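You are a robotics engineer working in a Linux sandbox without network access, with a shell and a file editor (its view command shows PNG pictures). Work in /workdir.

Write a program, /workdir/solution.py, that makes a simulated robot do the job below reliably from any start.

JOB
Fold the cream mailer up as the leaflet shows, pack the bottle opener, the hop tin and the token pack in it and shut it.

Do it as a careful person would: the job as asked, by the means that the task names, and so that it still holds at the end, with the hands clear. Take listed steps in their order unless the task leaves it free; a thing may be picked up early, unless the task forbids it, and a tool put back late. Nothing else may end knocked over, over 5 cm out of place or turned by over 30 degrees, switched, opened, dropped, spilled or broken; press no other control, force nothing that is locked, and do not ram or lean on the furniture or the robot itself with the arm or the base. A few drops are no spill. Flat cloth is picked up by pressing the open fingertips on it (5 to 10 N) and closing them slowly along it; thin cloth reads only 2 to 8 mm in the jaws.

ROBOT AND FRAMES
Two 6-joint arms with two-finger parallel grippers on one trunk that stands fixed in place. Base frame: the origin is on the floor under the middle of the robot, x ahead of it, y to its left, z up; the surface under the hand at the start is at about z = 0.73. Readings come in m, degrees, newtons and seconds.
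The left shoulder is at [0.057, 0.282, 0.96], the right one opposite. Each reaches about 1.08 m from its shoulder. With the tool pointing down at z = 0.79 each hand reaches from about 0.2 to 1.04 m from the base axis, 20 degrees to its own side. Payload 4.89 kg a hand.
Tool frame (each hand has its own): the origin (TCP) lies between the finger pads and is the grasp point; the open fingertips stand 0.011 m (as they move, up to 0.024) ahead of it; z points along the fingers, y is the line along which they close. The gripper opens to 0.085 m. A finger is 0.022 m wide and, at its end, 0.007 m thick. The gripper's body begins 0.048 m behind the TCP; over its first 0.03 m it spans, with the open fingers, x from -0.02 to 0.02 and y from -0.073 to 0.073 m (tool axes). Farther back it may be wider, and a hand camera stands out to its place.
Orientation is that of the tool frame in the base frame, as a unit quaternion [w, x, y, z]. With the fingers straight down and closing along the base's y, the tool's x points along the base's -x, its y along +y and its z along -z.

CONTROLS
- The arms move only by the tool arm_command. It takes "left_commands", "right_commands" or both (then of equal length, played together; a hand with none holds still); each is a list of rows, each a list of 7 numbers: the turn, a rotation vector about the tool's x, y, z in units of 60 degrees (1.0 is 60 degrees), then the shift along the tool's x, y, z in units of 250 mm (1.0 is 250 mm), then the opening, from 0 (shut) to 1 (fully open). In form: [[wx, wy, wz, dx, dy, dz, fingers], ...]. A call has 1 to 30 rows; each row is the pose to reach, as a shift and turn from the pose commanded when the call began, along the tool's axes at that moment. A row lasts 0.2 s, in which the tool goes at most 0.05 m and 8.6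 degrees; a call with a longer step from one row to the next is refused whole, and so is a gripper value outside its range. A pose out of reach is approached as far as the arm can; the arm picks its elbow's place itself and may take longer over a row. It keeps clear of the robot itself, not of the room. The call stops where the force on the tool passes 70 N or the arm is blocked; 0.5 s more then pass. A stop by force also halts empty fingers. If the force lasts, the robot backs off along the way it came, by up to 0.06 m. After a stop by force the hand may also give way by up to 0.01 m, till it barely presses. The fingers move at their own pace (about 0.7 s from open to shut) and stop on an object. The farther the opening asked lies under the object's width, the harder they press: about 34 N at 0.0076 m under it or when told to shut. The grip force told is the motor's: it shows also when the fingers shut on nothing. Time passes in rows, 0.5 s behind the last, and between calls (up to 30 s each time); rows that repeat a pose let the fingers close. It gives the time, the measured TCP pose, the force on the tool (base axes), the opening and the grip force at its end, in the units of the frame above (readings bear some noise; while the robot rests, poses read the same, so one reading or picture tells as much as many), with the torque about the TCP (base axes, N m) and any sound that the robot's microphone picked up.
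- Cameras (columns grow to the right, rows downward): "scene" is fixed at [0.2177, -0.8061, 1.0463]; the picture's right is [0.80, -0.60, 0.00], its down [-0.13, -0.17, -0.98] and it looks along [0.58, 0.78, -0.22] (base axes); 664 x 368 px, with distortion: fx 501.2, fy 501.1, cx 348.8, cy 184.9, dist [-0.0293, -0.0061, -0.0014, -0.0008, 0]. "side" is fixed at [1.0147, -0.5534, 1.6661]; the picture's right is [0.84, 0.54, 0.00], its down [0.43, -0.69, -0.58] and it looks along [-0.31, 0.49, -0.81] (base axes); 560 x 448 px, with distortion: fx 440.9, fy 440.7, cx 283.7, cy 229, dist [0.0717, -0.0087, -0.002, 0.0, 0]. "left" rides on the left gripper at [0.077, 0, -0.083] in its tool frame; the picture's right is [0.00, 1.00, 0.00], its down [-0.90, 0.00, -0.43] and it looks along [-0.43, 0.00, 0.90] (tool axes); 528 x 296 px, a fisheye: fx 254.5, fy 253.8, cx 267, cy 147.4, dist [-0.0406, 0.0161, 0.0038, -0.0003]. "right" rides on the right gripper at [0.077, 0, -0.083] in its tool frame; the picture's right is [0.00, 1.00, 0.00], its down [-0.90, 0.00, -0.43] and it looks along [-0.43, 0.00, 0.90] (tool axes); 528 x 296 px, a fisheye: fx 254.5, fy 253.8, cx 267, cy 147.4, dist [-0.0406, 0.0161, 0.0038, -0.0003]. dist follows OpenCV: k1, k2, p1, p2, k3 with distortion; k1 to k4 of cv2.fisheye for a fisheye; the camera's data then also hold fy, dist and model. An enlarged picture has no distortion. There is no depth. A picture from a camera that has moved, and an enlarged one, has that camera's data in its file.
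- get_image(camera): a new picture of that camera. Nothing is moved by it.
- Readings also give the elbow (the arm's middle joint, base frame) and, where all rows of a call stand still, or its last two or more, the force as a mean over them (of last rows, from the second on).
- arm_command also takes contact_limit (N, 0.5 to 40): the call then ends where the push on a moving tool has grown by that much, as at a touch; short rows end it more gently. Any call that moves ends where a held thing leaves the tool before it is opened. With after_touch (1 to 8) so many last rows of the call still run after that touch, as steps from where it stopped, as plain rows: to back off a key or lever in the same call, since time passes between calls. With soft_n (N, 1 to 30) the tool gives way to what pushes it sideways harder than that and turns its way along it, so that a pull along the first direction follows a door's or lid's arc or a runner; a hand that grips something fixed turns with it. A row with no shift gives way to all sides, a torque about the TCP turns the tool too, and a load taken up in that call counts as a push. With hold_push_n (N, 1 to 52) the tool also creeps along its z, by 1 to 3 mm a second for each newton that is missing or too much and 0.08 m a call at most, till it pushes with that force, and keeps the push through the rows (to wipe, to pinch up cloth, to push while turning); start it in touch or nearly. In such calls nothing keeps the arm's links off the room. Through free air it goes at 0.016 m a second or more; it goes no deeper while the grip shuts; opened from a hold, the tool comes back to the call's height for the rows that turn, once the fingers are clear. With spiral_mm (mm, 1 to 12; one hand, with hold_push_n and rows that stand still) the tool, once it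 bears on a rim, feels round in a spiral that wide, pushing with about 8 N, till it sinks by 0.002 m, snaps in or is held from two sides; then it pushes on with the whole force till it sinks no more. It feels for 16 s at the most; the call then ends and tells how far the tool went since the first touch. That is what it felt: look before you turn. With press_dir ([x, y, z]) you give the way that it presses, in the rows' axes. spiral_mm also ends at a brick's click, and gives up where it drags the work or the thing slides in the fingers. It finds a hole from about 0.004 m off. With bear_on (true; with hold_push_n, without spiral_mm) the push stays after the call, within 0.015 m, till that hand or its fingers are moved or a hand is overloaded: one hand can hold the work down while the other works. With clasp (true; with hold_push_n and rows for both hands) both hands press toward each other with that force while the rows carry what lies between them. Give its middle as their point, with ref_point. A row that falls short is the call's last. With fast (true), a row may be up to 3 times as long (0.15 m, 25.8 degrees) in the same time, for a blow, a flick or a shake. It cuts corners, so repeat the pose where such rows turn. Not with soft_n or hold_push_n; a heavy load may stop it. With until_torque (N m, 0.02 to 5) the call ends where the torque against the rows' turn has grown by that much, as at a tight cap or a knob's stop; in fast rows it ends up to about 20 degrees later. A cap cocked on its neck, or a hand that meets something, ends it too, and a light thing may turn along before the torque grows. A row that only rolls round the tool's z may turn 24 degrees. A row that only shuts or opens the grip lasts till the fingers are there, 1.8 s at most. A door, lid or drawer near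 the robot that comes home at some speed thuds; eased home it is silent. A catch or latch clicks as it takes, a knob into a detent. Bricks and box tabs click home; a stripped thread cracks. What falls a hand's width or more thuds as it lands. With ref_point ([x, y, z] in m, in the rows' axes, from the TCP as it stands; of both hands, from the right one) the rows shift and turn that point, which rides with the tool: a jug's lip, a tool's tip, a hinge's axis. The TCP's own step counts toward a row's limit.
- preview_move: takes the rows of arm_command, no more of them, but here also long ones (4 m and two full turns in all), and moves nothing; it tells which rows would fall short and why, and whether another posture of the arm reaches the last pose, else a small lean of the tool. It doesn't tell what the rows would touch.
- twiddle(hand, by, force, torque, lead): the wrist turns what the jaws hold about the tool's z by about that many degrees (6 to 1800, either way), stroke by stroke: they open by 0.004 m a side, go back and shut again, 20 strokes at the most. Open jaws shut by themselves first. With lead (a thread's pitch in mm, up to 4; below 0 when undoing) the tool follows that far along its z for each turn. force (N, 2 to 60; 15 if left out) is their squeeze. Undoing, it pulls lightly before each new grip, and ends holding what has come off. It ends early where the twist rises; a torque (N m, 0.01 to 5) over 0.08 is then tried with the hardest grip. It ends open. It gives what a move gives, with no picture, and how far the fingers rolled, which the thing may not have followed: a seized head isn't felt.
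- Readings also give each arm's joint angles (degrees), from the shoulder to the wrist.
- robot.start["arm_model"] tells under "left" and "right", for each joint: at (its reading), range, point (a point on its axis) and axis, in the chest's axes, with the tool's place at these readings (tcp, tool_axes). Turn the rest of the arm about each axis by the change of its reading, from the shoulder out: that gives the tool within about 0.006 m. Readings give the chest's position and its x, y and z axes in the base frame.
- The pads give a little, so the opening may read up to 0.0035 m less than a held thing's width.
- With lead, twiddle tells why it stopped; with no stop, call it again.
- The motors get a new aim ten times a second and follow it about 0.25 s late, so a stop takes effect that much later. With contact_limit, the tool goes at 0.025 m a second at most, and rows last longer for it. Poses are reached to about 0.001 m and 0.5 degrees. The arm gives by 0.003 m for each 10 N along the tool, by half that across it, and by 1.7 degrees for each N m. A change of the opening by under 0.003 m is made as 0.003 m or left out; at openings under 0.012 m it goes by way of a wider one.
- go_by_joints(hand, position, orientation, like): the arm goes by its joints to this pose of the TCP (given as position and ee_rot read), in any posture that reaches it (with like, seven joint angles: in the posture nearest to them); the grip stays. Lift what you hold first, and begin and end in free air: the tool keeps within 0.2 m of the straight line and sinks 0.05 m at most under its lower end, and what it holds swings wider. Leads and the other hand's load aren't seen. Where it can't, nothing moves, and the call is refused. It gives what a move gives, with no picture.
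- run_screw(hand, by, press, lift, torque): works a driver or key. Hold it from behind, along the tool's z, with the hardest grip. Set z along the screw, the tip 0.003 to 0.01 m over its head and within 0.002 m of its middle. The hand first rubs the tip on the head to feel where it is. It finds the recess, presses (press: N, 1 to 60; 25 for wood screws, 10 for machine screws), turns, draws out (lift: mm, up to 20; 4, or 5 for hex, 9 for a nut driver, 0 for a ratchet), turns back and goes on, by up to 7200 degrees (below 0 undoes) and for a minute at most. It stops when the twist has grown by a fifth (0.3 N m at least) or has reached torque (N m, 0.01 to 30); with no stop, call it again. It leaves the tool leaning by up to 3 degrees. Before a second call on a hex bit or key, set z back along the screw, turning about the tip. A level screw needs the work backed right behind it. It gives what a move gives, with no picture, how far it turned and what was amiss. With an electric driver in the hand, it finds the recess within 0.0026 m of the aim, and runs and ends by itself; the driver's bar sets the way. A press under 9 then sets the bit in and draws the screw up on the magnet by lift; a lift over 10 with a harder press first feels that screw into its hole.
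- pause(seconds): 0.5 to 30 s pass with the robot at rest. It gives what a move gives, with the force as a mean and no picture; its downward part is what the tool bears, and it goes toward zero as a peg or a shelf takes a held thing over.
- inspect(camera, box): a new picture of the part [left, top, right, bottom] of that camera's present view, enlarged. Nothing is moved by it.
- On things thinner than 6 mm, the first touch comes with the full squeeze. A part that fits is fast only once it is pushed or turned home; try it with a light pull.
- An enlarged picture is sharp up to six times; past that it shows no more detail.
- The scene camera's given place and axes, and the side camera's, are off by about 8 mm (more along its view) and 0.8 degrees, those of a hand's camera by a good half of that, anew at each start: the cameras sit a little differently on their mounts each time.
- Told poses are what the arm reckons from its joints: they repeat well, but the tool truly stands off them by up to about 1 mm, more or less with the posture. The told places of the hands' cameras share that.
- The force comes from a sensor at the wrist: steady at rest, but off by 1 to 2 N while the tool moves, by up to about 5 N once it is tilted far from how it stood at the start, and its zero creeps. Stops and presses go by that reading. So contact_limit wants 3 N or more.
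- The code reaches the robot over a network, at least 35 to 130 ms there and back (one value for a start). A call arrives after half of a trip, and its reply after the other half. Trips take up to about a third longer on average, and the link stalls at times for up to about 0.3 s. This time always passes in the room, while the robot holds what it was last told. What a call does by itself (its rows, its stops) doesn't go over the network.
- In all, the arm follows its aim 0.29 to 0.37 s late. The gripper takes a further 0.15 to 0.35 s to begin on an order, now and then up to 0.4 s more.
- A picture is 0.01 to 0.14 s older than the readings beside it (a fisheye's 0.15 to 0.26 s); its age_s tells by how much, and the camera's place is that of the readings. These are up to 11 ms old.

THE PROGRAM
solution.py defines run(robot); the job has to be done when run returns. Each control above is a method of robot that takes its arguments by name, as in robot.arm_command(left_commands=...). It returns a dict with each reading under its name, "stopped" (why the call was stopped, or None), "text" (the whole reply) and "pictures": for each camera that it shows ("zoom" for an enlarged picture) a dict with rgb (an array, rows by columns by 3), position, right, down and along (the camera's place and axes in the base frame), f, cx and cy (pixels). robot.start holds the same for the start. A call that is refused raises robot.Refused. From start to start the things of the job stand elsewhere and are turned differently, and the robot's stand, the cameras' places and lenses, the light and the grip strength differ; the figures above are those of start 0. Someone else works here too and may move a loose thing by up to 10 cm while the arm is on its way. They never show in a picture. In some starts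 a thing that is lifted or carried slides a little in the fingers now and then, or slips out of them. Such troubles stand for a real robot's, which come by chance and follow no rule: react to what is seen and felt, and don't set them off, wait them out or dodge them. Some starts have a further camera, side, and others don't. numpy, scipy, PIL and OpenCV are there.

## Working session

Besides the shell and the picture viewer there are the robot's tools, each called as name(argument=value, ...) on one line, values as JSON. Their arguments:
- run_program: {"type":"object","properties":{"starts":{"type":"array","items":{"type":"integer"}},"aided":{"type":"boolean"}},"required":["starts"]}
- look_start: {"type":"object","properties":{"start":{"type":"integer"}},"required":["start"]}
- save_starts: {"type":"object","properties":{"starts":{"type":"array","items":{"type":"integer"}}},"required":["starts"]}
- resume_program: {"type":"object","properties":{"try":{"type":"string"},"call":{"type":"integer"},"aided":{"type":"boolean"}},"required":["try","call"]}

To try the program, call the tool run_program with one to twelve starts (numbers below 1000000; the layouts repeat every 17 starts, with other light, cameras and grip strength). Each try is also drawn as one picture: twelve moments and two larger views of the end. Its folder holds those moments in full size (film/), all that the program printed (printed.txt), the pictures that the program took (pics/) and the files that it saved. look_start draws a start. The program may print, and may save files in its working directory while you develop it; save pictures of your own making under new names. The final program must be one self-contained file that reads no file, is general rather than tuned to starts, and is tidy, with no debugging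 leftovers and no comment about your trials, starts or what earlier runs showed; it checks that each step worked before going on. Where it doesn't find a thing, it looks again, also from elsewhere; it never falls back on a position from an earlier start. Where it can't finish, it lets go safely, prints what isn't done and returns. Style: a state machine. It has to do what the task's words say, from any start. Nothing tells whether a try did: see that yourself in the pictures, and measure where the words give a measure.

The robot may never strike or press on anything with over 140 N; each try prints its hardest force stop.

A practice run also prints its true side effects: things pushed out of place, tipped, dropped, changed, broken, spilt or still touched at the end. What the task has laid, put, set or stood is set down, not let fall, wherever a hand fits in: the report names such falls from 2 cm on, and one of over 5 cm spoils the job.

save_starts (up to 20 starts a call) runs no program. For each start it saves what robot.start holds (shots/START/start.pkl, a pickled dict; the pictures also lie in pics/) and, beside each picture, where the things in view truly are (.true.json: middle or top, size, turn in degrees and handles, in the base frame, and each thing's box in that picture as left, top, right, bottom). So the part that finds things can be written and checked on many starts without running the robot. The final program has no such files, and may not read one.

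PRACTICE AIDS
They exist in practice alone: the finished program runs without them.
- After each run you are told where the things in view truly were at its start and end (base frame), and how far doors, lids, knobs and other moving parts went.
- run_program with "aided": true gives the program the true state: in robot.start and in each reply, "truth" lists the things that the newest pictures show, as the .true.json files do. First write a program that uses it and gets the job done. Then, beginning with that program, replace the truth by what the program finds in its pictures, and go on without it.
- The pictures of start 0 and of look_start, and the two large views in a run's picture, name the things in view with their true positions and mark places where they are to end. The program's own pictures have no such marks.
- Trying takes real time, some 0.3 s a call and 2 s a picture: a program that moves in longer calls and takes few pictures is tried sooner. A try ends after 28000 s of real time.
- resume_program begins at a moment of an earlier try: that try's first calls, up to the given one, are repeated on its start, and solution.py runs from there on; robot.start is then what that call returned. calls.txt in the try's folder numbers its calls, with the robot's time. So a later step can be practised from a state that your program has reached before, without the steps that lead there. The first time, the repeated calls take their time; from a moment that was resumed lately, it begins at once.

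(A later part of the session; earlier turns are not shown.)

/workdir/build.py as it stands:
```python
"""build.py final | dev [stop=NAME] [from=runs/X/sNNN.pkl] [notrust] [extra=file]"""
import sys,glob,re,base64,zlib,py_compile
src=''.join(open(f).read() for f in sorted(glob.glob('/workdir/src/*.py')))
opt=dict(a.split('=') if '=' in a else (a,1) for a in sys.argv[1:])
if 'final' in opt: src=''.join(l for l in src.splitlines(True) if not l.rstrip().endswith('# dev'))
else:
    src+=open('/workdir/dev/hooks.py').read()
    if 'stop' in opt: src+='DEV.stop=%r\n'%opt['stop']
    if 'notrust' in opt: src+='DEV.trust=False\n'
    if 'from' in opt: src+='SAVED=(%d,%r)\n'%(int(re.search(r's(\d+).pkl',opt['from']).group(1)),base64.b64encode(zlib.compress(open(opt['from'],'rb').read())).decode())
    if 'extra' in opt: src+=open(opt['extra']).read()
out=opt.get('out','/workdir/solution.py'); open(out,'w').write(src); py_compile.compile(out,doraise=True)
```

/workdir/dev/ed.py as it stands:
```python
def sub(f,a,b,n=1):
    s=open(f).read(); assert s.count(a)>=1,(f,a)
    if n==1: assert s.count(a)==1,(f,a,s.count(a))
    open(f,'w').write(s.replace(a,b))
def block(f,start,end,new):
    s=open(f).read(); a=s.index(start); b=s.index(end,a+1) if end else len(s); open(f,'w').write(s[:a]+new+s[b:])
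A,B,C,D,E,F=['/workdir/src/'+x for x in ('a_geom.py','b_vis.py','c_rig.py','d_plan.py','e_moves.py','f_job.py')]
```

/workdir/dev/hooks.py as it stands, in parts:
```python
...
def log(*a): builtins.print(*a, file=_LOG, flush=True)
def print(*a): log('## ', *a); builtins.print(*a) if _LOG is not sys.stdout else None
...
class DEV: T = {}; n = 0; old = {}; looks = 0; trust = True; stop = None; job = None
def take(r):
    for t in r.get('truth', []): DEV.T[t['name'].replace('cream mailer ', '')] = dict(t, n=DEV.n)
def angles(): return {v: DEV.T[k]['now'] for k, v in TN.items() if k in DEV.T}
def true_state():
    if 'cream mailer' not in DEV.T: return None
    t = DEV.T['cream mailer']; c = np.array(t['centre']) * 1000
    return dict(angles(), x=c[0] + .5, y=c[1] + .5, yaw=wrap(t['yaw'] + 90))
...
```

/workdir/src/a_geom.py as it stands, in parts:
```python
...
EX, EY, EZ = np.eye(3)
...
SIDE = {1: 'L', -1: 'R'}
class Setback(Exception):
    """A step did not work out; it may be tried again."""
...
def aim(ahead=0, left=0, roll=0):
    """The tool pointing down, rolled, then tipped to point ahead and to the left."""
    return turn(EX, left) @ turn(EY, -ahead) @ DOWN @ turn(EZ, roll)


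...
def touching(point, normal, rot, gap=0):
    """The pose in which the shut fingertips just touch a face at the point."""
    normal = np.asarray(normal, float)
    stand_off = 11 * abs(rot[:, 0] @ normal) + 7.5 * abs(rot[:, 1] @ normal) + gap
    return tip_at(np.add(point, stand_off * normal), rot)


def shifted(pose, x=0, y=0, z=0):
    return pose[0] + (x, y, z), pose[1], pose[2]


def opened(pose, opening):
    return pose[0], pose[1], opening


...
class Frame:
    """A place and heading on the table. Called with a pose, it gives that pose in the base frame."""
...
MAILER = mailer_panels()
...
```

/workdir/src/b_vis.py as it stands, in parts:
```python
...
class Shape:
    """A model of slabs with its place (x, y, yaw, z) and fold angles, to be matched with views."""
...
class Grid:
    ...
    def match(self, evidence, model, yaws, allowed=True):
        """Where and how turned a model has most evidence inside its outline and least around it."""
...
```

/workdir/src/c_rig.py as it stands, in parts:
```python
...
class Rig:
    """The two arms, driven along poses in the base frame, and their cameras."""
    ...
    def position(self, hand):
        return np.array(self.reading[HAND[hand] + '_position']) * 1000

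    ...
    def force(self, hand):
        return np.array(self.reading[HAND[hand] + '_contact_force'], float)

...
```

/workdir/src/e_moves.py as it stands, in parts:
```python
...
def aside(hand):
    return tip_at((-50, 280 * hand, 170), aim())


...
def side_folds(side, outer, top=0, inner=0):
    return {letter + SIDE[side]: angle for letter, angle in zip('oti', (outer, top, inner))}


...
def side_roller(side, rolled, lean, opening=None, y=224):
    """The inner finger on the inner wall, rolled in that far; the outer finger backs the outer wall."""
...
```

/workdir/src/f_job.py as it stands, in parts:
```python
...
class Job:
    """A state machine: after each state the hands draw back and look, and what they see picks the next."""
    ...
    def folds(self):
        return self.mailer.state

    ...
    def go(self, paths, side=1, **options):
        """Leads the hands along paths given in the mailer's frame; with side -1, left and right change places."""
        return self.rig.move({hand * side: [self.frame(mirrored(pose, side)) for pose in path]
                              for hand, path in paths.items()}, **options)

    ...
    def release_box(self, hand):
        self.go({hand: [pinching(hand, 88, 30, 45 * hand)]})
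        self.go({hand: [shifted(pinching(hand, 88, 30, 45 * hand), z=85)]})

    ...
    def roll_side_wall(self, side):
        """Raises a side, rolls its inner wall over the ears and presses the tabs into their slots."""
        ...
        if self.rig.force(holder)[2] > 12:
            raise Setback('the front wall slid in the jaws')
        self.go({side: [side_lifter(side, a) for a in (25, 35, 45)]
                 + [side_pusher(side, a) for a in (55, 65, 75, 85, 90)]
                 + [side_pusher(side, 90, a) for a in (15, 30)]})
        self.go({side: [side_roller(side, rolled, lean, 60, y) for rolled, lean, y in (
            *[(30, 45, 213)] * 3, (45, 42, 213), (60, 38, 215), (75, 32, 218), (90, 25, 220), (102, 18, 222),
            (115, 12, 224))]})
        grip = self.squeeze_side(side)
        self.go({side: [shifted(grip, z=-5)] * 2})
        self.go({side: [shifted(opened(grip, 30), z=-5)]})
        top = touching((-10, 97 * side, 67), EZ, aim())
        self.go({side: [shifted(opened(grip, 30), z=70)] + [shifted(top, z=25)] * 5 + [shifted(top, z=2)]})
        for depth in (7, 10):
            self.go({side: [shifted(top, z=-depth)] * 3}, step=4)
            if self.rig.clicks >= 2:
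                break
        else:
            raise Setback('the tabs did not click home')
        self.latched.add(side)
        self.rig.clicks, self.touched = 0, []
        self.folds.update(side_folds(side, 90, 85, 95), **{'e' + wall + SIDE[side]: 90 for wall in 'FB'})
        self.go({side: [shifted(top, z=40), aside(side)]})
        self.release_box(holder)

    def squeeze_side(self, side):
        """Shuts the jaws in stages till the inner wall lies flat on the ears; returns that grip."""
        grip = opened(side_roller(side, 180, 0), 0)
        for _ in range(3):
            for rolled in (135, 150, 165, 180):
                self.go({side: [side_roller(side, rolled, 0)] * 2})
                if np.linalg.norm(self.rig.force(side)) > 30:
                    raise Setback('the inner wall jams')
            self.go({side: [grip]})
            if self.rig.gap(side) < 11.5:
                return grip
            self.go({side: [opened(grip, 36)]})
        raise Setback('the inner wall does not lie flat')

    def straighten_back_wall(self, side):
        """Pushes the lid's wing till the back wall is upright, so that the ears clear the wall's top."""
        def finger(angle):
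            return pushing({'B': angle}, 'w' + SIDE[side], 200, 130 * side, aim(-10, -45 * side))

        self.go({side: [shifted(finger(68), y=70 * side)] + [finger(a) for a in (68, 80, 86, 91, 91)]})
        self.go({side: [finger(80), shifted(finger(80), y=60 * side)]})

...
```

resume_program(try="062_start497", call=149, aided=true)

```text
start 497: the program ran to its end; ended at 309 s after 4 calls; force stops 0; side effects: gift front is still touched; gift left roll is still touched; picture: runs/077_start497/film.png
truly, at the start (base frame, m): cream mailer middle [0.79, 0.267, 0.731], turned 152.0 degrees; bottle opener middle [0.807, 0.57, 0.739], turned -4.0 degrees; cream mailer inside top [0.788, 0.263, 0.733], turned 152.0 degrees; hop tin middle [0.845, 0.477, 0.739], turned 173.0 degrees; token pack middle [0.887, -0.203, 0.739], turned 37.0 degrees; cream mailer tuck flap middle [0.664, 0.025, 0.731], turned to -0.0 degrees (shut 90.0, open 0.0); cream mailer right lid wing middle [0.601, 0.156, 0.731], turned to 0.0 degrees (shut 90.0, open 0.0); cream mailer lid middle [0.704, 0.103, 0.731], turned to -0.0 degrees (shut 90.0, open 0.0); cream mailer right inner wall middle [0.609, 0.361, 0.731], turned to 0.0 degrees (shut 90.0, open 0.0); cream mailer right wall top middle [0.639, 0.345, 0.731], turned to 0.0 degrees (shut 90.0, open 0.0); cream mailer right front ear middle [0.719, 0.407, 0.731], turned to -0.0 degrees (shut 90.0, open 0.0); cream mailer right outer wall middle [0.67, 0.329, 0.731], turned to 0.0 degrees (shut 90.0, open 0.0); cream mailer left lid wing middle [0.806, 0.049, 0.731], turned to 0.0 degrees (shut 90.0, open 0.0); cream mailer right back ear middle [0.634, 0.244, 0.731], turned to 0.0 degrees (shut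 90.0, open 0.0); cream mailer back wall middle [0.746, 0.184, 0.731], turned to -0.0 degrees (shut 90.0, open 0.0); cream mailer front wall middle [0.832, 0.349, 0.731], turned to 0.0 degrees (shut 90.0, open 0.0)
truly, at the end (base frame, m): cream mailer middle [0.671, 0.007, 0.732], turned -90.0 degrees; bottle opener middle [0.807, 0.57, 0.739], turned -4.0 degrees; cream mailer inside top [0.675, 0.007, 0.733], turned -90.0 degrees; hop tin middle [0.845, 0.477, 0.739], turned 173.0 degrees; token pack middle [0.885, -0.353, 0.739], turned 37.0 degrees; cream mailer left wall top middle [0.671, 0.108, 0.796], turned to 69.5 degrees (shut 90.0, open 0.0); cream mailer front wall middle [0.609, 0.008, 0.763], turned to 88.9 degrees (shut 90.0, open 0.0); cream mailer left inner wall middle [0.671, 0.104, 0.766], turned to 109.2 degrees (shut 90.0, open 0.0); cream mailer left outer wall middle [0.671, 0.111, 0.763], turned to 89.9 degrees (shut 90.0, open 0.0); cream mailer left front ear middle [0.637, 0.108, 0.762], turned to 89.6 degrees (shut 90.0, open 0.0); cream mailer right front ear middle [0.636, -0.096, 0.762], turned to 82.4 degrees (shut 90.0, open 0.0); cream mailer left back ear middle [0.708, 0.108, 0.764], turned to 89.6 degrees (shut 90.0, open 0.0); cream mailer left lid wing middle [0.743, 0.123, 0.855], turned to 1.0 degrees (shut 90.0, open 0.0); cream mailer right back ear middle [0.708, -0.097, 0.764], turned to 80.8 degrees (shut 90.0, open 0.0); cream mailer right outer wall middle [0.671, -0.128, 0.732], turned to 0.5 degrees (shut 90.0, open 0.0); cream mailer lid middle [0.743, 0.007, 0.854], turned to 0.2 degrees (shut 90.0, open 0.0)
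truly, parts that move: cream mailer tuck flap turns from 90 (shut) to 0 (open) degrees: -0 at the start, -0 to -0 on the way, -0 at the end; cream mailer right lid wing turns from 90 (shut) to 0 (open) degrees: 0 at the start, 0 to 0 on the way, 0 at the end; cream mailer lid turns from 90 (shut) to 0 (open) degrees: -0 at the start, -0 to 0.2 on the way, 0.2 at the end; cream mailer right inner wall turns from 90 (shut) to 0 (open) degrees: 0 at the start, 0 to 0 on the way, 0 at the end; cream mailer right wall top turns from 90 (shut) to 0 (open) degrees: 0 at the start, 0 to 0 on the way, 0 at the end; cream mailer right front ear turns from 90 (shut) to 0 (open) degrees: -0 at the start, -0 to 82.4 on the way, 82.4 at the end; cream mailer right outer wall turns from 90 (shut) to 0 (open) degrees: 0 at the start, 0 to 0.5 on the way, 0.5 at the end; cream mailer left lid wing turns from 90 (shut) to 0 (open) degrees: 0 at the start, 0 to 1 on the way, 1 at the end
{'stopped': None, 'clock': 308.8, 'left_position': [0.6604, 0.1055, 0.8225], 'left_contact_force': [-0.3, -0.4, 2.9], 'left_opening': 0.0, 'left_grasp_force': 32.5, 'right_position': [0.6088, -0.0364, 0.7851], 'right_contact_force': [0.3, -0.3, -0.6], 'right_opening': 0.0029, 'right_grasp_force': 39.0, 'chest position': [0.0, -0.0, 0.96]}
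F=88.9 lid=0.2 eFL=89.6 eBL=89.6 oL=89.9 tL=69.5 iL=109.2 wL=1.0 eFR=82.4 eBR=80.8 oR=0.5 x=671.5 y=7.5 yaw=0.0 0
bottle opener [0.807, 0.57, 0.739] -4.0 0
hop tin [0.845, 0.477, 0.739] 173.0 0
token pack [0.885, -0.353, 0.739] 37.0 0
```

```bash
cd /workdir; cat > /tmp/st.py <<'E'
import glob,re,collections
rows=[]
for f in sorted(glob.glob('/workdir/runs/0[3-6]*/log.txt')):
    if int(f.split('/')[-2][:3])<34: continue
    L=open(f).read().split('\n'); cur={}; blk=None
    for k,l in enumerate(L):
        m=re.match(r'\d+ t\d+ (\w+):\d+ \|(.*?)\|(.*?)\| L(\S+) R(\S+) o(\S+)/(\S+)(.*)',l)
        if l.startswith('==='):
            if blk and len(blk['s'])>3: rows.append(blk)
            blk=None
            if 'roll_side_wall' in l: blk=dict(f=f.split('/')[-2],side='R' if '-1' in l else 'L',s=[])
        if not m: continue
        for a in m[2].split(): n,v=a.split('='); cur[n]=int(v)
        if blk is not None and (m[1]=='squeeze_side' or blk['s'] and m[1]=='roll_side_wall'):
            S=blk['side']; blk['s'].append((m[1][0],cur.get('t'+S),cur.get('i'+S),m[4 if S=='L' else 5],m[6 if S=='L' else 7],m[8].strip()))
out=[]
for b in rows:
    s=b['s']; k=max(i for i,x in enumerate(s) if x[0]=='s')
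    if len(s)<k+5: print(b); continue
    out.append((s[k+3][1],'%s %s nsq%d | '%(b['f'],b['side'],k+1)+' | '.join('%s %s z%s %s'%(x[1],x[2],x[3].split(',')[2],x[5].replace('click','c').replace(', ','')) for x in s[k:k+6])))
print(len(out),sorted(collections.Counter(o[0] for o in out).items()))
out.sort()
for o in out[:14]+out[-3:]: print(o[1])
E
python3 /tmp/st.py
```

```text
97 [(0, 1), (75, 1), (76, 7), (77, 14), (78, 25), (79, 11), (80, 13), (81, 16), (82, 8), (83, 1)]
034_start216 L nsq5 | 0 0 z0  | 0 0 z9  | 0 0 z0  | 0 0 z0  | 0 0 z0  | 0 0 z0 
059_start481 L nsq11 | 70 109 z0  | 70 109 z12  | 75 104 z0  | 75 104 z0  | 84 95 z17 cc | 84 95 z0 
034_start212 L nsq11 | 70 108 z0  | 71 108 z12  | 76 104 z0  | 76 104 z0  | 86 95 z16 cc | 86 95 z0 
034_start212 R nsq11 | 71 109 z3  | 71 109 z14  | 76 103 z0  | 76 103 z0  | 91 89 z17 cc | 91 89 z0 
034_start220 L nsq11 | 69 110 z0  | 69 110 z11  | 76 103 z0  | 76 103 z1  | 88 93 z17 cc | 88 93 z0 
040_start232 L nsq11 | 70 110 z3  | 73 107 z14  | 76 104 z0  | 76 104 z1  | 89 92 z16 cc | 89 92 z0 
040_start232 R nsq11 | 70 109 z0  | 70 109 z11  | 76 103 z0  | 76 103 z0  | 88 92 z16 cc | 88 92 z0 
058_start392 L nsq5 | 70 111 z13  | 70 111 z22  | 76 103 z0  | 76 103 z0  | 85 94 z14 cc | 85 94 z0 
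059_start466 L nsq5 | 70 110 z8  | 70 110 z18  | 76 103 z0  | 76 103 z0  | 83 96 z15 cc | 83 96 z0 
034_start214 L nsq5 | 70 108 z10  | 71 108 z22  | 77 102 z0  | 77 102 z0  | 85 94 z17 cc | 85 94 z0 
034_start214 R nsq5 | 72 109 z12  | 72 109 z21  | 77 102 z0  | 77 102 z0  | 88 91 z15 cc | 88 91 z0 
034_start216 L nsq5 | 71 110 z1  | 71 110 z11  | 77 102 z0  | 77 102 z0  | 85 94 z14 cc | 85 94 z-1 
034_start218 R nsq5 | 70 110 z11  | 70 110 z21  | 77 102 z0  | 77 102 z0  | 86 94 z13 cc | 86 94 z0 
040_start221 R nsq5 | 70 110 z12  | 70 110 z24  | 77 102 z0  | 77 102 z0  | 88 92 z16 cc | 88 92 z0 
059_start447 R nsq11 | 80 99 z0  | 80 99 z11  | 80 99 z0  | 82 99 z1  | 92 88 z18  | 92 88 z0 
059_start460 R nsq6 | 82 99 z0  | 82 99 z5  | 82 99 z0  | 82 99 z0  | 88 91 z13  | 88 91 z0 
058_start431 L nsq6 | 80 100 z15 cc | 80 100 z28  | 80 100 z0  | 83 96 z8  | 95 86 z22  | 95 86 z0 
```

resume_program(try="062_start497", call=151, aided=true)

```text
start 497: the program ran to its end; ended at 312 s after 4 calls; force stops 0; side effects: gift front is still touched; gift left roll is still touched; picture: runs/078_start497/film.png
truly, at the start (base frame, m): cream mailer middle [0.79, 0.267, 0.731], turned 152.0 degrees; bottle opener middle [0.807, 0.57, 0.739], turned -4.0 degrees; cream mailer inside top [0.788, 0.263, 0.733], turned 152.0 degrees; hop tin middle [0.845, 0.477, 0.739], turned 173.0 degrees; token pack middle [0.887, -0.203, 0.739], turned 37.0 degrees; cream mailer tuck flap middle [0.664, 0.025, 0.731], turned to -0.0 degrees (shut 90.0, open 0.0); cream mailer right lid wing middle [0.601, 0.156, 0.731], turned to 0.0 degrees (shut 90.0, open 0.0); cream mailer lid middle [0.704, 0.103, 0.731], turned to -0.0 degrees (shut 90.0,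 open 0.0); cream mailer right inner wall middle [0.609, 0.361, 0.731], turned to 0.0 degrees (shut 90.0, open 0.0); cream mailer right wall top middle [0.639, 0.345, 0.731], turned to 0.0 degrees (shut 90.0, open 0.0); cream mailer right front ear middle [0.719, 0.407, 0.731], turned to -0.0 degrees (shut 90.0, open 0.0); cream mailer right outer wall middle [0.67, 0.329, 0.731], turned to 0.0 degrees (shut 90.0, open 0.0); cream mailer left lid wing middle [0.806, 0.049, 0.731], turned to 0.0 degrees (shut 90.0, open 0.0); cream mailer right back ear middle [0.634, 0.244, 0.731], turned to 0.0 degrees (shut 90.0, open 0.0); cream mailer back wall middle [0.746, 0.184, 0.731], turned to -0.0 degrees (shut 90.0, open 0.0); cream mailer front wall middle [0.832, 0.349, 0.731], turned to 0.0 degrees (shut 90.0, open 0.0)
truly, at the end (base frame, m): cream mailer middle [0.671, 0.007, 0.732], turned -90.0 degrees; bottle opener middle [0.807, 0.57, 0.739], turned -4.0 degrees; cream mailer inside top [0.675, 0.007, 0.733], turned -90.0 degrees; hop tin middle [0.845, 0.477, 0.739], turned 173.0 degrees; token pack middle [0.885, -0.353, 0.739], turned 37.0 degrees; cream mailer left wall top middle [0.671, 0.107, 0.796], turned to 69.8 degrees (shut 90.0, open 0.0); cream mailer front wall middle [0.609, 0.008, 0.763], turned to 88.7 degrees (shut 90.0, open 0.0); cream mailer left inner wall middle [0.671, 0.104, 0.766], turned to 108.7 degrees (shut 90.0, open 0.0); cream mailer left outer wall middle [0.671, 0.111, 0.763], turned to 89.9 degrees (shut 90.0, open 0.0); cream mailer left front ear middle [0.637, 0.108, 0.762], turned to 89.6 degrees (shut 90.0, open 0.0); cream mailer right front ear middle [0.636, -0.096, 0.763], turned to 82.4 degrees (shut 90.0, open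 0.0); cream mailer left back ear middle [0.708, 0.107, 0.764], turned to 89.6 degrees (shut 90.0, open 0.0); cream mailer left lid wing middle [0.743, 0.123, 0.855], turned to 1.0 degrees (shut 90.0, open 0.0); cream mailer right back ear middle [0.708, -0.097, 0.764], turned to 80.8 degrees (shut 90.0, open 0.0); cream mailer right outer wall middle [0.671, -0.128, 0.732], turned to 0.5 degrees (shut 90.0, open 0.0); cream mailer lid middle [0.743, 0.007, 0.854], turned to 0.2 degrees (shut 90.0, open 0.0)
truly, parts that move: cream mailer tuck flap turns from 90 (shut) to 0 (open) degrees: -0 at the start, -0 to -0 on the way, -0 at the end; cream mailer right lid wing turns from 90 (shut) to 0 (open) degrees: 0 at the start, 0 to 0 on the way, 0 at the end; cream mailer lid turns from 90 (shut) to 0 (open) degrees: -0 at the start, -0 to 0.2 on the way, 0.2 at the end; cream mailer right inner wall turns from 90 (shut) to 0 (open) degrees: 0 at the start, 0 to 0 on the way, 0 at the end; cream mailer right wall top turns from 90 (shut) to 0 (open) degrees: 0 at the start, 0 to 0 on the way, 0 at the end; cream mailer right front ear turns from 90 (shut) to 0 (open) degrees: -0 at the start, -0 to 82.4 on the way, 82.4 at the end; cream mailer right outer wall turns from 90 (shut) to 0 (open) degrees: 0 at the start, 0 to 0.5 on the way, 0.5 at the end; cream mailer left lid wing turns from 90 (shut) to 0 (open) degrees: 0 at the start, 0 to 1 on the way, 1 at the end
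{'stopped': None, 'clock': 311.7, 'left_position': [0.6604, 0.1051, 0.8218], 'left_contact_force': [-5.9, 2.5, 26.5], 'left_mean force': [-6.0, 2.37, 26.61], 'left_opening': 0.0, 'left_grasp_force': 32.2, 'right_position': [0.6089, -0.0364, 0.7848], 'right_contact_force': [1.4, -0.4, -1.8], 'right_mean force': [1.45, -0.46, -1.8], 'right_opening': 0.0029, 'right_grasp_force': 39.0, 'chest position': [-0.0005, 0.0002, 0.96]}
F=88.7 lid=0.2 eFL=89.6 eBL=89.6 oL=89.9 tL=69.8 iL=108.7 wL=1.0 eFR=82.4 eBR=80.8 oR=0.5 x=671.5 y=7.5 yaw=0.0 0
bottle opener [0.807, 0.57, 0.739] -4.0 0
hop tin [0.845, 0.477, 0.739] 173.0 0
token pack [0.885, -0.353, 0.739] 37.0 0
```

```bash
cd /workdir; cat > /tmp/e.py <<'E'
exec(open('/workdir/dev/ed.py').read())
s=open(F).read(); a=s.index('        grip = self.squeeze_side(side)\n'); b=s.index('    def straighten_back_wall')
s=s[:a]+'''        self.latch_side(side)
        self.latched.add(side)
        self.rig.clicks, self.touched = 0, []
        self.folds.update(side_folds(side, 90, 85, 95), **{'e' + wall + SIDE[side]: 90 for wall in 'FB'})
        self.go({side: [aside(side)]})
        self.release_box(holder)

    def latch_side(self, side):
        """Squeezes the rolled wall, lets its tabs drop into the slots and presses on its top till both click."""
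        top = touching((-10, 97 * side, 67), EZ, aim())
        for attempt in range(3):
            if attempt:
                wide = side_roller(side, 135, 0)
                self.go({side: [shifted(wide, z=70)] * 5})
                if self.go({side: [wide]}, contact_limit=8):
                    raise Setback('a finger came down on the wall')
            grip = shifted(self.squeeze_side(side), 0, 2.5 * side * bool(attempt), -5)
            self.go({side: [grip] * 2})
            for opening in (13, 30) if attempt else (30,):
                self.go({side: [opened(grip, opening)]})
            self.go({side: [shifted(opened(grip, 30), z=75)] + [shifted(top, z=25)] * 5 + [shifted(top, z=2)]})
            for depth in (7, 10):
                if self.rig.clicks < 2 or depth == 7:
                    self.go({side: [shifted(top, z=-depth)] * 3}, step=4)
            self.go({side: [shifted(top, z=40)]})
            if self.rig.clicks >= 2:
                return
        raise Setback('the tabs did not click home')

'''+s[s.index('    def squeeze_side'):]
s=s.replace('''            for depth in (7, 10):
                if self.rig.clicks < 2 or depth == 7:
                    self.go({side: [shifted(top, z=-depth)] * 3}, step=4)
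''','''            self.go({side: [shifted(top, z=-7)] * 3}, step=4)
            if self.rig.clicks < 2:
                self.go({side: [shifted(top, z=-10)] * 3}, step=4)
''')
open(F,'w').write(s)
E
python3 /tmp/e.py; cat > dev/x_latch.py <<'E'

def run(robot):
    job = DEV.job = Job(robot); take(robot.start); self = job; side = 1
    take(robot.get_image(camera='left')); take(robot.get_image(camera='right'))
    top = touching((-10, 97 * side, 67), EZ, aim()); o = self.rig.position(1) - top[0]
    job.frame = Frame(670.5, 7.5, 0); self.rig.aims[-1] = opened(self.rig.aims[-1], 0); self.rig.aims[1] = opened(self.rig.aims[1], 0)
    self.go({side: [shifted(top, z=40)]})
    wide = side_roller(side, 135, 0)
    self.go({side: [shifted(wide, z=70)] * 5})
    builtins.print(self.go({side: [wide]}, contact_limit=8))
    grip = shifted(self.squeeze_side(side), 0, 2.5 * side, -5)
    self.go({side: [grip] * 2})
    for opening in (13, 30): self.go({side: [opened(grip, opening)]})
    self.go({side: [shifted(opened(grip, 30), z=75)] + [shifted(top, z=25)] * 5 + [shifted(top, z=2)]})
    self.go({side: [shifted(top, z=-7)] * 3}, step=4)
    builtins.print(open('log.txt').read())
E
python3 build.py dev notrust extra=dev/x_latch.py
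```

```text
(no output)
```

resume_program(try="062_start497", call=151, aided=true)

```text
start 497: the program ran to its end; ended at 332 s after 15 calls; force stops 0; side effects: gift front is still touched; gift left roll is still touched; picture: runs/079_start497/film.png
truly, at the start (base frame, m): cream mailer middle [0.79, 0.267, 0.731], turned 152.0 degrees; bottle opener middle [0.807, 0.57, 0.739], turned -4.0 degrees; cream mailer inside top [0.788, 0.263, 0.733], turned 152.0 degrees; hop tin middle [0.845, 0.477, 0.739], turned 173.0 degrees; token pack middle [0.887, -0.203, 0.739], turned 37.0 degrees; cream mailer tuck flap middle [0.664, 0.025, 0.731], turned to -0.0 degrees (shut 90.0, open 0.0); cream mailer right lid wing middle [0.601, 0.156, 0.731], turned to 0.0 degrees (shut 90.0, open 0.0); cream mailer lid middle [0.704, 0.103, 0.731], turned to -0.0 degrees (shut 90.0, open 0.0); cream mailer right inner wall middle [0.609, 0.361, 0.731], turned to 0.0 degrees (shut 90.0, open 0.0); cream mailer right wall top middle [0.639, 0.345, 0.731], turned to 0.0 degrees (shut 90.0, open 0.0); cream mailer right front ear middle [0.719, 0.407, 0.731], turned to -0.0 degrees (shut 90.0, open 0.0); cream mailer right outer wall middle [0.67, 0.329, 0.731], turned to 0.0 degrees (shut 90.0, open 0.0); cream mailer left lid wing middle [0.806, 0.049, 0.731], turned to 0.0 degrees (shut 90.0, open 0.0); cream mailer right back ear middle [0.634, 0.244, 0.731], turned to 0.0 degrees (shut 90.0, open 0.0); cream mailer back wall middle [0.746, 0.184, 0.731], turned to -0.0 degrees (shut 90.0, open 0.0); cream mailer front wall middle [0.832, 0.349, 0.731], turned to 0.0 degrees (shut 90.0, open 0.0)
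truly, at the end (base frame, m): cream mailer middle [0.671, 0.007, 0.732], turned -90.0 degrees; bottle opener middle [0.807, 0.57, 0.739], turned -4.0 degrees; cream mailer inside top [0.675, 0.007, 0.733], turned -90.0 degrees; hop tin middle [0.845, 0.477, 0.739], turned 173.0 degrees; token pack middle [0.885, -0.353, 0.739], turned 37.0 degrees; cream mailer left wall top middle [0.671, 0.108, 0.796], turned to 69.7 degrees (shut 90.0, open 0.0); cream mailer front wall middle [0.609, 0.008, 0.763], turned to 88.7 degrees (shut 90.0, open 0.0); cream mailer left inner wall middle [0.671, 0.104, 0.766], turned to 108.9 degrees (shut 90.0, open 0.0); cream mailer left outer wall middle [0.671, 0.111, 0.763], turned to 89.9 degrees (shut 90.0, open 0.0); cream mailer left front ear middle [0.637, 0.108, 0.762], turned to 89.6 degrees (shut 90.0, open 0.0); cream mailer right front ear middle [0.636, -0.096, 0.762], turned to 82.4 degrees (shut 90.0, open 0.0); cream mailer left back ear middle [0.708, 0.107, 0.764], turned to 89.6 degrees (shut 90.0, open 0.0); cream mailer left lid wing middle [0.743, 0.123, 0.855], turned to 0.9 degrees (shut 90.0, open 0.0); cream mailer right back ear middle [0.708, -0.097, 0.764], turned to 80.8 degrees (shut 90.0, open 0.0); cream mailer right outer wall middle [0.671, -0.128, 0.732], turned to 0.5 degrees (shut 90.0, open 0.0); cream mailer lid middle [0.744, 0.007, 0.854], turned to 0.2 degrees (shut 90.0, open 0.0)
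truly, parts that move: cream mailer tuck flap turns from 90 (shut) to 0 (open) degrees: -0 at the start, -0 to -0 on the way, -0 at the end; cream mailer right lid wing turns from 90 (shut) to 0 (open) degrees: 0 at the start, 0 to 0 on the way, 0 at the end; cream mailer lid turns from 90 (shut) to 0 (open) degrees: -0 at the start, -0 to 0.2 on the way, 0.2 at the end; cream mailer right inner wall turns from 90 (shut) to 0 (open) degrees: 0 at the start, 0 to 0 on the way, 0 at the end; cream mailer right wall top turns from 90 (shut) to 0 (open) degrees: 0 at the start, 0 to 0 on the way, 0 at the end; cream mailer right front ear turns from 90 (shut) to 0 (open) degrees: -0 at the start, -0 to 82.4 on the way, 82.4 at the end; cream mailer right outer wall turns from 90 (shut) to 0 (open) degrees: 0 at the start, 0 to 0.5 on the way, 0.5 at the end; cream mailer left lid wing turns from 90 (shut) to 0 (open) degrees: 0 at the start, 0 to 1 on the way, 0.9 at the end
False
1 t313 run:1696 | F=89 eFL=90 eBL=90 oL=90 tL=70 iL=109 eFR=82 eBR=81 | 671,7,2,0 t0 | L0,0,0 R0,0,0 o0.0/2.9 
2 t314 run:1698 |  | 671,8,2,0 t0 | L0,0,0 R0,0,0 o46.1/2.9 
3 t318 run:1699 | B=85 | 671,7,2,0 t0 | L0,0,0 R0,0,0 o46.1/2.9 
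4 t319 squeeze_side:1392 |  | 671,7,2,0 t0 | L0,0,0 R0,0,0 o46.1/2.9 
5 t320 squeeze_side:1392 | tL=62 iL=88 | 671,7,2,0 t0 | L0,0,1 R0,-1,0 o36.5/2.9 
6 t321 squeeze_side:1392 | tL=71 iL=93 | 671,7,2,0 t0 | L0,0,0 R0,0,0 o24.4/2.9 
7 t323 squeeze_side:1392 | tL=69 iL=109 | 671,8,2,0 t0 | L0,-1,0 R0,1,0 o10.7/2.9 
8 t324 squeeze_side:1395 | iL=110 | 671,7,2,0 t0 | L0,0,0 R0,0,0 o9.3/2.9 
9 t325 run:1701 |  | 671,7,2,0 t0 | L-1,-4,10 R0,0,0 o9.3/2.9 
10 t327 run:1702 |  | 671,8,2,0 t0 | L0,0,0 R0,0,0 o13.3/2.9 
11 t328 run:1702 |  | 671,8,2,0 t0 | L0,0,0 R0,0,0 o29.9/2.9 
12 t330 run:1703 |  | 671,8,2,0 t0 | L0,0,0 R0,0,0 o0.0/2.9 
13 t332 run:1704 |  | 671,7,2,0 t0 | L-4,1,16 R1,0,-1 o0.0/2.9
```

```bash
cd /workdir; python3 - <<'E'
s=open('/workdir/dev/x_latch.py').read()
s=s.replace("    wide = side_roller(side, 135, 0)\n    self.go({side: [shifted(wide, z=70)] * 5})","    self.go({side: [aside(side)]}); self.straighten_back_wall(side)\n    wide = side_roller(side, 135, 0)\n    self.go({side: [shifted(wide, -10, 100 * side, 110)] + [shifted(wide, z=70)] * 3})")
s=s.replace("0, 2.5 * side, -5","0, 0, -5").replace("(13, 30)","(30,)")
open('/workdir/dev/x_latch.py','w').write(s)
E
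python3 build.py dev notrust extra=dev/x_latch.py; cat > /tmp/st2.py <<'E'
import glob,re,collections
out=[]
for f in sorted(glob.glob('/workdir/runs/0[3-6]*/log.txt')):
    if int(f.split('/')[-2][:3])<34: continue
    cur={}; blk=None
    for l in open(f).read().split('\n'):
        m=re.match(r'\d+ t\d+ (\w+):\d+ \|(.*?)\|',l)
        if l.startswith('==='):
            if blk and len(blk)>8: out.append((f.split('/')[-2],blk))
            blk=[] if 'roll_side_wall (1' in l else None
        if not m: continue
        for a in m[2].split(): n,v=a.split('='); cur[n]=int(v)
        if blk is not None: blk.append((m[1][0],cur.get('B'),cur.get('tL')))
R=[]
for n,b in out:
    ks=[i for i,x in enumerate(b) if x[0]=='s' and i>8]
    if ks and len(b)>ks[-1]+3: R.append((b[ks[-1]][1],b[ks[-1]+2][2],len(ks),n,[x[1] for x in b]))
R.sort()
for r in R[::2]: print(*r[:4],' '.join(map(str,r[4][2:13])))
E
python3 /tmp/st2.py
```

```text
84 76 5 058_start415 77 92 90 90 88 88 88 88 84 84 84
85 75 11 059_start481 78 91 91 91 91 91 88 88 85 85 85
85 77 5 058_start413 77 91 91 89 89 89 89 89 85 85 85
85 78 5 034_start205 77 91 91 89 89 89 89 89 85 85 85
85 78 5 063_start497 77 90 89 89 87 87 87 87 85 85 85
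86 76 11 034_start212 77 91 91 89 89 89 89 89 86 86 86
86 77 5 034_start216 86 91 91 90 90 90 90 90 86 86 86
86 77 5 040_start226 80 91 91 89 89 89 89 89 86 86 86
86 77 5 063_start509 78 90 90 88 88 88 88 88 86 86 86
86 78 5 040_start236 79 91 91 91 89 89 89 89 86 86 86
86 78 11 058_start397 78 91 91 89 89 89 89 89 86 86 86
86 79 5 040_start221 77 90 90 90 88 88 88 88 86 86 86
86 79 5 059_start477 76 90 90 89 89 89 89 89 86 86 86
86 79 5 060_start484 76 90 90 90 88 88 88 88 86 86 86
86 80 5 058_start426 77 91 91 91 91 91 89 89 86 86 86
86 81 5 059_start460 80 91 91 91 89 89 89 89 86 86 86
86 82 6 040_start227 78 90 90 89 89 89 89 89 86 86 86
87 76 11 034_start220 78 90 90 90 90 90 88 88 88 88 88
87 79 5 058_start414 80 90 90 90 89 89 89 89 87 87 87
87 82 11 034_start219 81 90 90 90 90 90 90 90 87 87 87
88 77 5 034_start214 78 90 90 90 90 90 88 88 88 88 88
88 79 5 058_start432 76 90 90 90 90 90 88 88 88 88 88
88 80 11 059_start447 76 90 90 90 90 90 88 88 86 86 86
88 81 7 059_start464 78 91 91 91 89 89 89 89 88 88 88
88 81 11 058_start396 79 91 91 89 89 89 89 89 86 86 86
```

resume_program(try="062_start497", call=151, aided=true)

```text
start 497: the program crashed; ended at 325 s after 9 calls; force stops 1, the hardest at 70 N; side effects: gift front is still touched; gift left inner is still touched; picture: runs/080_start497/film.png
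truly, at the start (base frame, m): cream mailer middle [0.79, 0.267, 0.731], turned 152.0 degrees; bottle opener middle [0.807, 0.57, 0.739], turned -4.0 degrees; cream mailer inside top [0.788, 0.263, 0.733], turned 152.0 degrees; hop tin middle [0.845, 0.477, 0.739], turned 173.0 degrees; token pack middle [0.887, -0.203, 0.739], turned 37.0 degrees; cream mailer tuck flap middle [0.664, 0.025, 0.731], turned to -0.0 degrees (shut 90.0, open 0.0); cream mailer right lid wing middle [0.601, 0.156, 0.731], turned to 0.0 degrees (shut 90.0, open 0.0); cream mailer lid middle [0.704, 0.103, 0.731], turned to -0.0 degrees (shut 90.0, open 0.0); cream mailer right inner wall middle [0.609, 0.361, 0.731], turned to 0.0 degrees (shut 90.0, open 0.0); cream mailer right wall top middle [0.639, 0.345, 0.731], turned to 0.0 degrees (shut 90.0, open 0.0); cream mailer right front ear middle [0.719, 0.407, 0.731], turned to -0.0 degrees (shut 90.0, open 0.0); cream mailer right outer wall middle [0.67, 0.329, 0.731], turned to 0.0 degrees (shut 90.0, open 0.0); cream mailer left lid wing middle [0.806, 0.049, 0.731], turned to 0.0 degrees (shut 90.0, open 0.0); cream mailer right back ear middle [0.634, 0.244, 0.731], turned to 0.0 degrees (shut 90.0, open 0.0); cream mailer back wall middle [0.746, 0.184, 0.731], turned to -0.0 degrees (shut 90.0, open 0.0); cream mailer front wall middle [0.832, 0.349, 0.731], turned to 0.0 degrees (shut 90.0, open 0.0)
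truly, at the end (base frame, m): cream mailer middle [0.672, 0.004, 0.732], turned -91.0 degrees; bottle opener middle [0.807, 0.57, 0.739], turned -4.0 degrees; cream mailer inside top [0.676, 0.004, 0.733], turned -91.0 degrees; hop tin middle [0.845, 0.477, 0.739], turned 173.0 degrees; token pack middle [0.885, -0.353, 0.739], turned 37.0 degrees; cream mailer left inner wall middle [0.673, 0.114, 0.792], turned to 65.4 degrees (shut 90.0, open 0.0); cream mailer left front ear middle [0.638, 0.106, 0.762], turned to 86.0 degrees (shut 90.0, open 0.0); cream mailer front wall middle [0.61, 0.004, 0.763], turned to 88.9 degrees (shut 90.0, open 0.0); cream mailer left wall top middle [0.674, 0.146, 0.784], turned to 54.0 degrees (shut 90.0, open 0.0); cream mailer left outer wall middle [0.673, 0.127, 0.756], turned to 50.9 degrees (shut 90.0, open 0.0); cream mailer left back ear middle [0.709, 0.105, 0.763], turned to 86.5 degrees (shut 90.0, open 0.0); cream mailer right front ear middle [0.636, -0.099, 0.762], turned to 82.4 degrees (shut 90.0, open 0.0); cream mailer left lid wing middle [0.739, 0.118, 0.855], turned to 1.5 degrees (shut 90.0, open 0.0); cream mailer right back ear middle [0.706, -0.101, 0.763], turned to 80.8 degrees (shut 90.0, open 0.0); cream mailer back wall middle [0.735, 0.003, 0.763], turned to 87.3 degrees (shut 90.0, open 0.0); cream mailer right outer wall middle [0.67, -0.131, 0.732], turned to 0.4 degrees (shut 90.0, open 0.0)
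truly, parts that move: cream mailer tuck flap turns from 90 (shut) to 0 (open) degrees: -0 at the start, -0 to -0 on the way, -0 at the end; cream mailer right lid wing turns from 90 (shut) to 0 (open) degrees: 0 at the start, 0 to 0 on the way, 0 at the end; cream mailer lid turns from 90 (shut) to 0 (open) degrees: -0 at the start, -0 to 1.2 on the way, 1.2 at the end; cream mailer right inner wall turns from 90 (shut) to 0 (open) degrees: 0 at the start, 0 to 0 on the way, 0 at the end; cream mailer right wall top turns from 90 (shut) to 0 (open) degrees: 0 at the start, 0 to 1.1 on the way, 1.1 at the end; cream mailer right front ear turns from 90 (shut) to 0 (open) degrees: -0 at the start, -0 to 82.4 on the way, 82.4 at the end; cream mailer right outer wall turns from 90 (shut) to 0 (open) degrees: 0 at the start, 0 to 0.5 on the way, 0.4 at the end; cream mailer left lid wing turns from 90 (shut) to 0 (open) degrees: 0 at the start, 0 to 1.5 on the way, 1.5 at the end
True
Traceback (most recent call last):
  File "solution.py", line 1701, in run
    grip = shifted(self.squeeze_side(side), 0, 0, -5)
                   ~~~~~~~~~~~~~~~~~^^^^^^
  File "solution.py", line 1392, in squeeze_side
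    self.go({side: [side_roller(side, rolled, 0)] * 2})
    ~~~~~~~^^^^^^^^^^^^^^^^^^^^^^^^^^^^^^^^^^^^^^^^^^^^
  File "solution.py", line 1065, in go
    return self.rig.move({hand * side: [self.frame(mirrored(pose, side)) for pose in path]
           ~~~~~~~~~~~~~^^^^^^^^^^^^^^^^^^^^^^^^^^^^^^^^^^^^^^^^^^^^^^^^^^^^^^^^^^^^^^^^^^
  File "solution.py", line 692, in move
    raise Setback(stop)
<run_path>.Setback: stopped in row 2 (left hand): the force on the tool passed its limit at 70 N (the readings are from after the stop); the commanded pose is now the measured one
```

```bash
cd /workdir; cat > dev/x_roll.py <<'E'

import types
_c2 = Rig.call
def c2(self, control, **a):
    r = _c2(self, control, **a)
    if control != 'get_image':
        f = sys._getframe(1)
        while f.f_code.co_name in ('move', 'go', 'wait'): f = f.f_back
        A = angles(); builtins.print(f.f_code.co_name[:8], ' '.join('%s=%.1f' % (k, A.get(k, 0)) for k in ('F', 'B', 'lid', 'eBL', 'oL', 'tL', 'iL')), 'x%.0f' % true_state()['x'], self.force(1), r.get('heard') or '')
    return r
Rig.call = c2
def run(robot):
    job = DEV.job = Job(robot); take(robot.start); self = job
    take(robot.get_image(camera='left')); take(robot.get_image(camera='right'))
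    s = true_state(); job.mailer = Shape(MAILER, {**{n: 0.0 for n in MAILER if n != 'base'}, **s}); job.frame = job.mailer.frame
    job.table = types.SimpleNamespace(edge=590); job.route = [Frame(s['x'], s['y'], 0)]
    job.roll_side_wall(1)
E
python3 build.py dev notrust extra=dev/x_roll.py
```

```text
(no output)
```

resume_program(try="062_start497", call=130, aided=true)

```text
start 497: the program crashed; ended at 276 s after 4 calls; force stops 0; side effects: none; picture: runs/081_start497/film.png
truly, at the start (base frame, m): cream mailer middle [0.79, 0.267, 0.731], turned 152.0 degrees; bottle opener middle [0.807, 0.57, 0.739], turned -4.0 degrees; cream mailer inside top [0.788, 0.263, 0.733], turned 152.0 degrees; hop tin middle [0.845, 0.477, 0.739], turned 173.0 degrees; token pack middle [0.887, -0.203, 0.739], turned 37.0 degrees; cream mailer tuck flap middle [0.664, 0.025, 0.731], turned to -0.0 degrees (shut 90.0, open 0.0); cream mailer right lid wing middle [0.601, 0.156, 0.731], turned to 0.0 degrees (shut 90.0, open 0.0); cream mailer lid middle [0.704, 0.103, 0.731], turned to -0.0 degrees (shut 90.0, open 0.0); cream mailer right inner wall middle [0.609, 0.361, 0.731], turned to 0.0 degrees (shut 90.0, open 0.0); cream mailer right wall top middle [0.639, 0.345, 0.731], turned to 0.0 degrees (shut 90.0, open 0.0); cream mailer right front ear middle [0.719, 0.407, 0.731], turned to -0.0 degrees (shut 90.0, open 0.0); cream mailer right outer wall middle [0.67, 0.329, 0.731], turned to 0.0 degrees (shut 90.0, open 0.0); cream mailer left lid wing middle [0.806, 0.049, 0.731], turned to 0.0 degrees (shut 90.0, open 0.0); cream mailer right back ear middle [0.634, 0.244, 0.731], turned to 0.0 degrees (shut 90.0, open 0.0); cream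 mailer back wall middle [0.746, 0.184, 0.731], turned to -0.0 degrees (shut 90.0, open 0.0); cream mailer front wall middle [0.832, 0.349, 0.731], turned to 0.0 degrees (shut 90.0, open 0.0)
truly, at the end (base frame, m): cream mailer middle [0.667, 0.008, 0.731], turned -90.0 degrees; bottle opener middle [0.807, 0.57, 0.739], turned -4.0 degrees; cream mailer inside top [0.671, 0.008, 0.733], turned -90.0 degrees; hop tin middle [0.845, 0.477, 0.739], turned 173.0 degrees; token pack middle [0.885, -0.353, 0.739], turned 37.0 degrees; cream mailer front wall middle [0.603, 0.008, 0.763], turned to 84.6 degrees (shut 90.0, open 0.0); cream mailer right front ear middle [0.63, -0.096, 0.764], turned to 82.5 degrees (shut 90.0, open 0.0); cream mailer right outer wall middle [0.667, -0.127, 0.732], turned to 0.1 degrees (shut 90.0, open 0.0); cream mailer left front ear middle [0.631, 0.111, 0.764], turned to 83.5 degrees (shut 90.0, open 0.0); cream mailer right wall top middle [0.667, -0.162, 0.732], turned to 0.2 degrees (shut 90.0, open 0.0); cream mailer right back ear middle [0.71, -0.097, 0.768], turned to 80.9 degrees (shut 90.0, open 0.0); cream mailer back wall middle [0.737, 0.008, 0.762], turned to 74.9 degrees (shut 90.0, open 0.0); cream mailer right inner wall middle [0.667, -0.196, 0.732], turned to 0.2 degrees (shut 90.0, open 0.0); cream mailer left inner wall middle [0.668, 0.212, 0.732], turned to 1.1 degrees (shut 90.0, open 0.0); cream mailer left outer wall middle [0.668, 0.143, 0.732], turned to 0.1 degrees (shut 90.0, open 0.0); cream mailer left back ear middle [0.711, 0.111, 0.768], turned to 82.5 degrees (shut 90.0, open 0.0)
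truly, parts that move: cream mailer tuck flap turns from 90 (shut) to 0 (open) degrees: -0 at the start, -0 to 0.7 on the way, 0.6 at the end; cream mailer right lid wing turns from 90 (shut) to 0 (open) degrees: 0 at the start, 0 to 0 on the way, 0 at the end; cream mailer lid turns from 90 (shut) to 0 (open) degrees: -0 at the start, -0.1 to 7.7 on the way, 0.5 at the end; cream mailer right inner wall turns from 90 (shut) to 0 (open) degrees: 0 at the start, 0 to 0.2 on the way, 0.2 at the end; cream mailer right wall top turns from 90 (shut) to 0 (open) degrees: 0 at the start, 0 to 0.2 on the way, 0.2 at the end; cream mailer right front ear turns from 90 (shut) to 0 (open) degrees: -0 at the start, -13.6 to 145.1 on the way, 82.5 at the end; cream mailer right outer wall turns from 90 (shut) to 0 (open) degrees: 0 at the start, 0 to 0.2 on the way, 0.1 at the end; cream mailer left lid wing turns from 90 (shut) to 0 (open) degrees: 0 at the start, 0 to 0.8 on the way, 0.8 at the end
pinch F=84.6 B=74.9 lid=0.0 eBL=82.5 oL=0.1 tL=-0.5 iL=1.1 x668 [ 0.6  0.2 -0.1] 
pinch F=84.6 B=74.9 lid=0.0 eBL=82.5 oL=0.1 tL=-0.5 iL=1.1 x668 [ 0.7 -0.2  0.1] 
Traceback (most recent call last):
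  File "solution.py", line 1706, in run
    job.roll_side_wall(1)
    ~~~~~~~~~~~~~~~~~~^^^
  File "solution.py", line 1340, in roll_side_wall
    self.hold_box(holder)
    ~~~~~~~~~~~~~^^^^^^^^
  File "solution.py", line 1308, in hold_box
    self.pinch(hand, 45 * hand)
    ~~~~~~~~~~^^^^^^^^^^^^^^^^^
  File "solution.py", line 1298, in pinch
    raise Setback('the jaws missed the front wall')
<run_path>.Setback: the jaws missed the front wall
```

```bash
cd /workdir; sed -i 's/    job.roll_side_wall(1)/    self.rig.move({h: [self.rig.aims[h]] for h in HAND}); job.roll_side_wall(1)/' dev/x_roll.py; python3 build.py dev notrust extra=dev/x_roll.py
```

```text
(no output)
```

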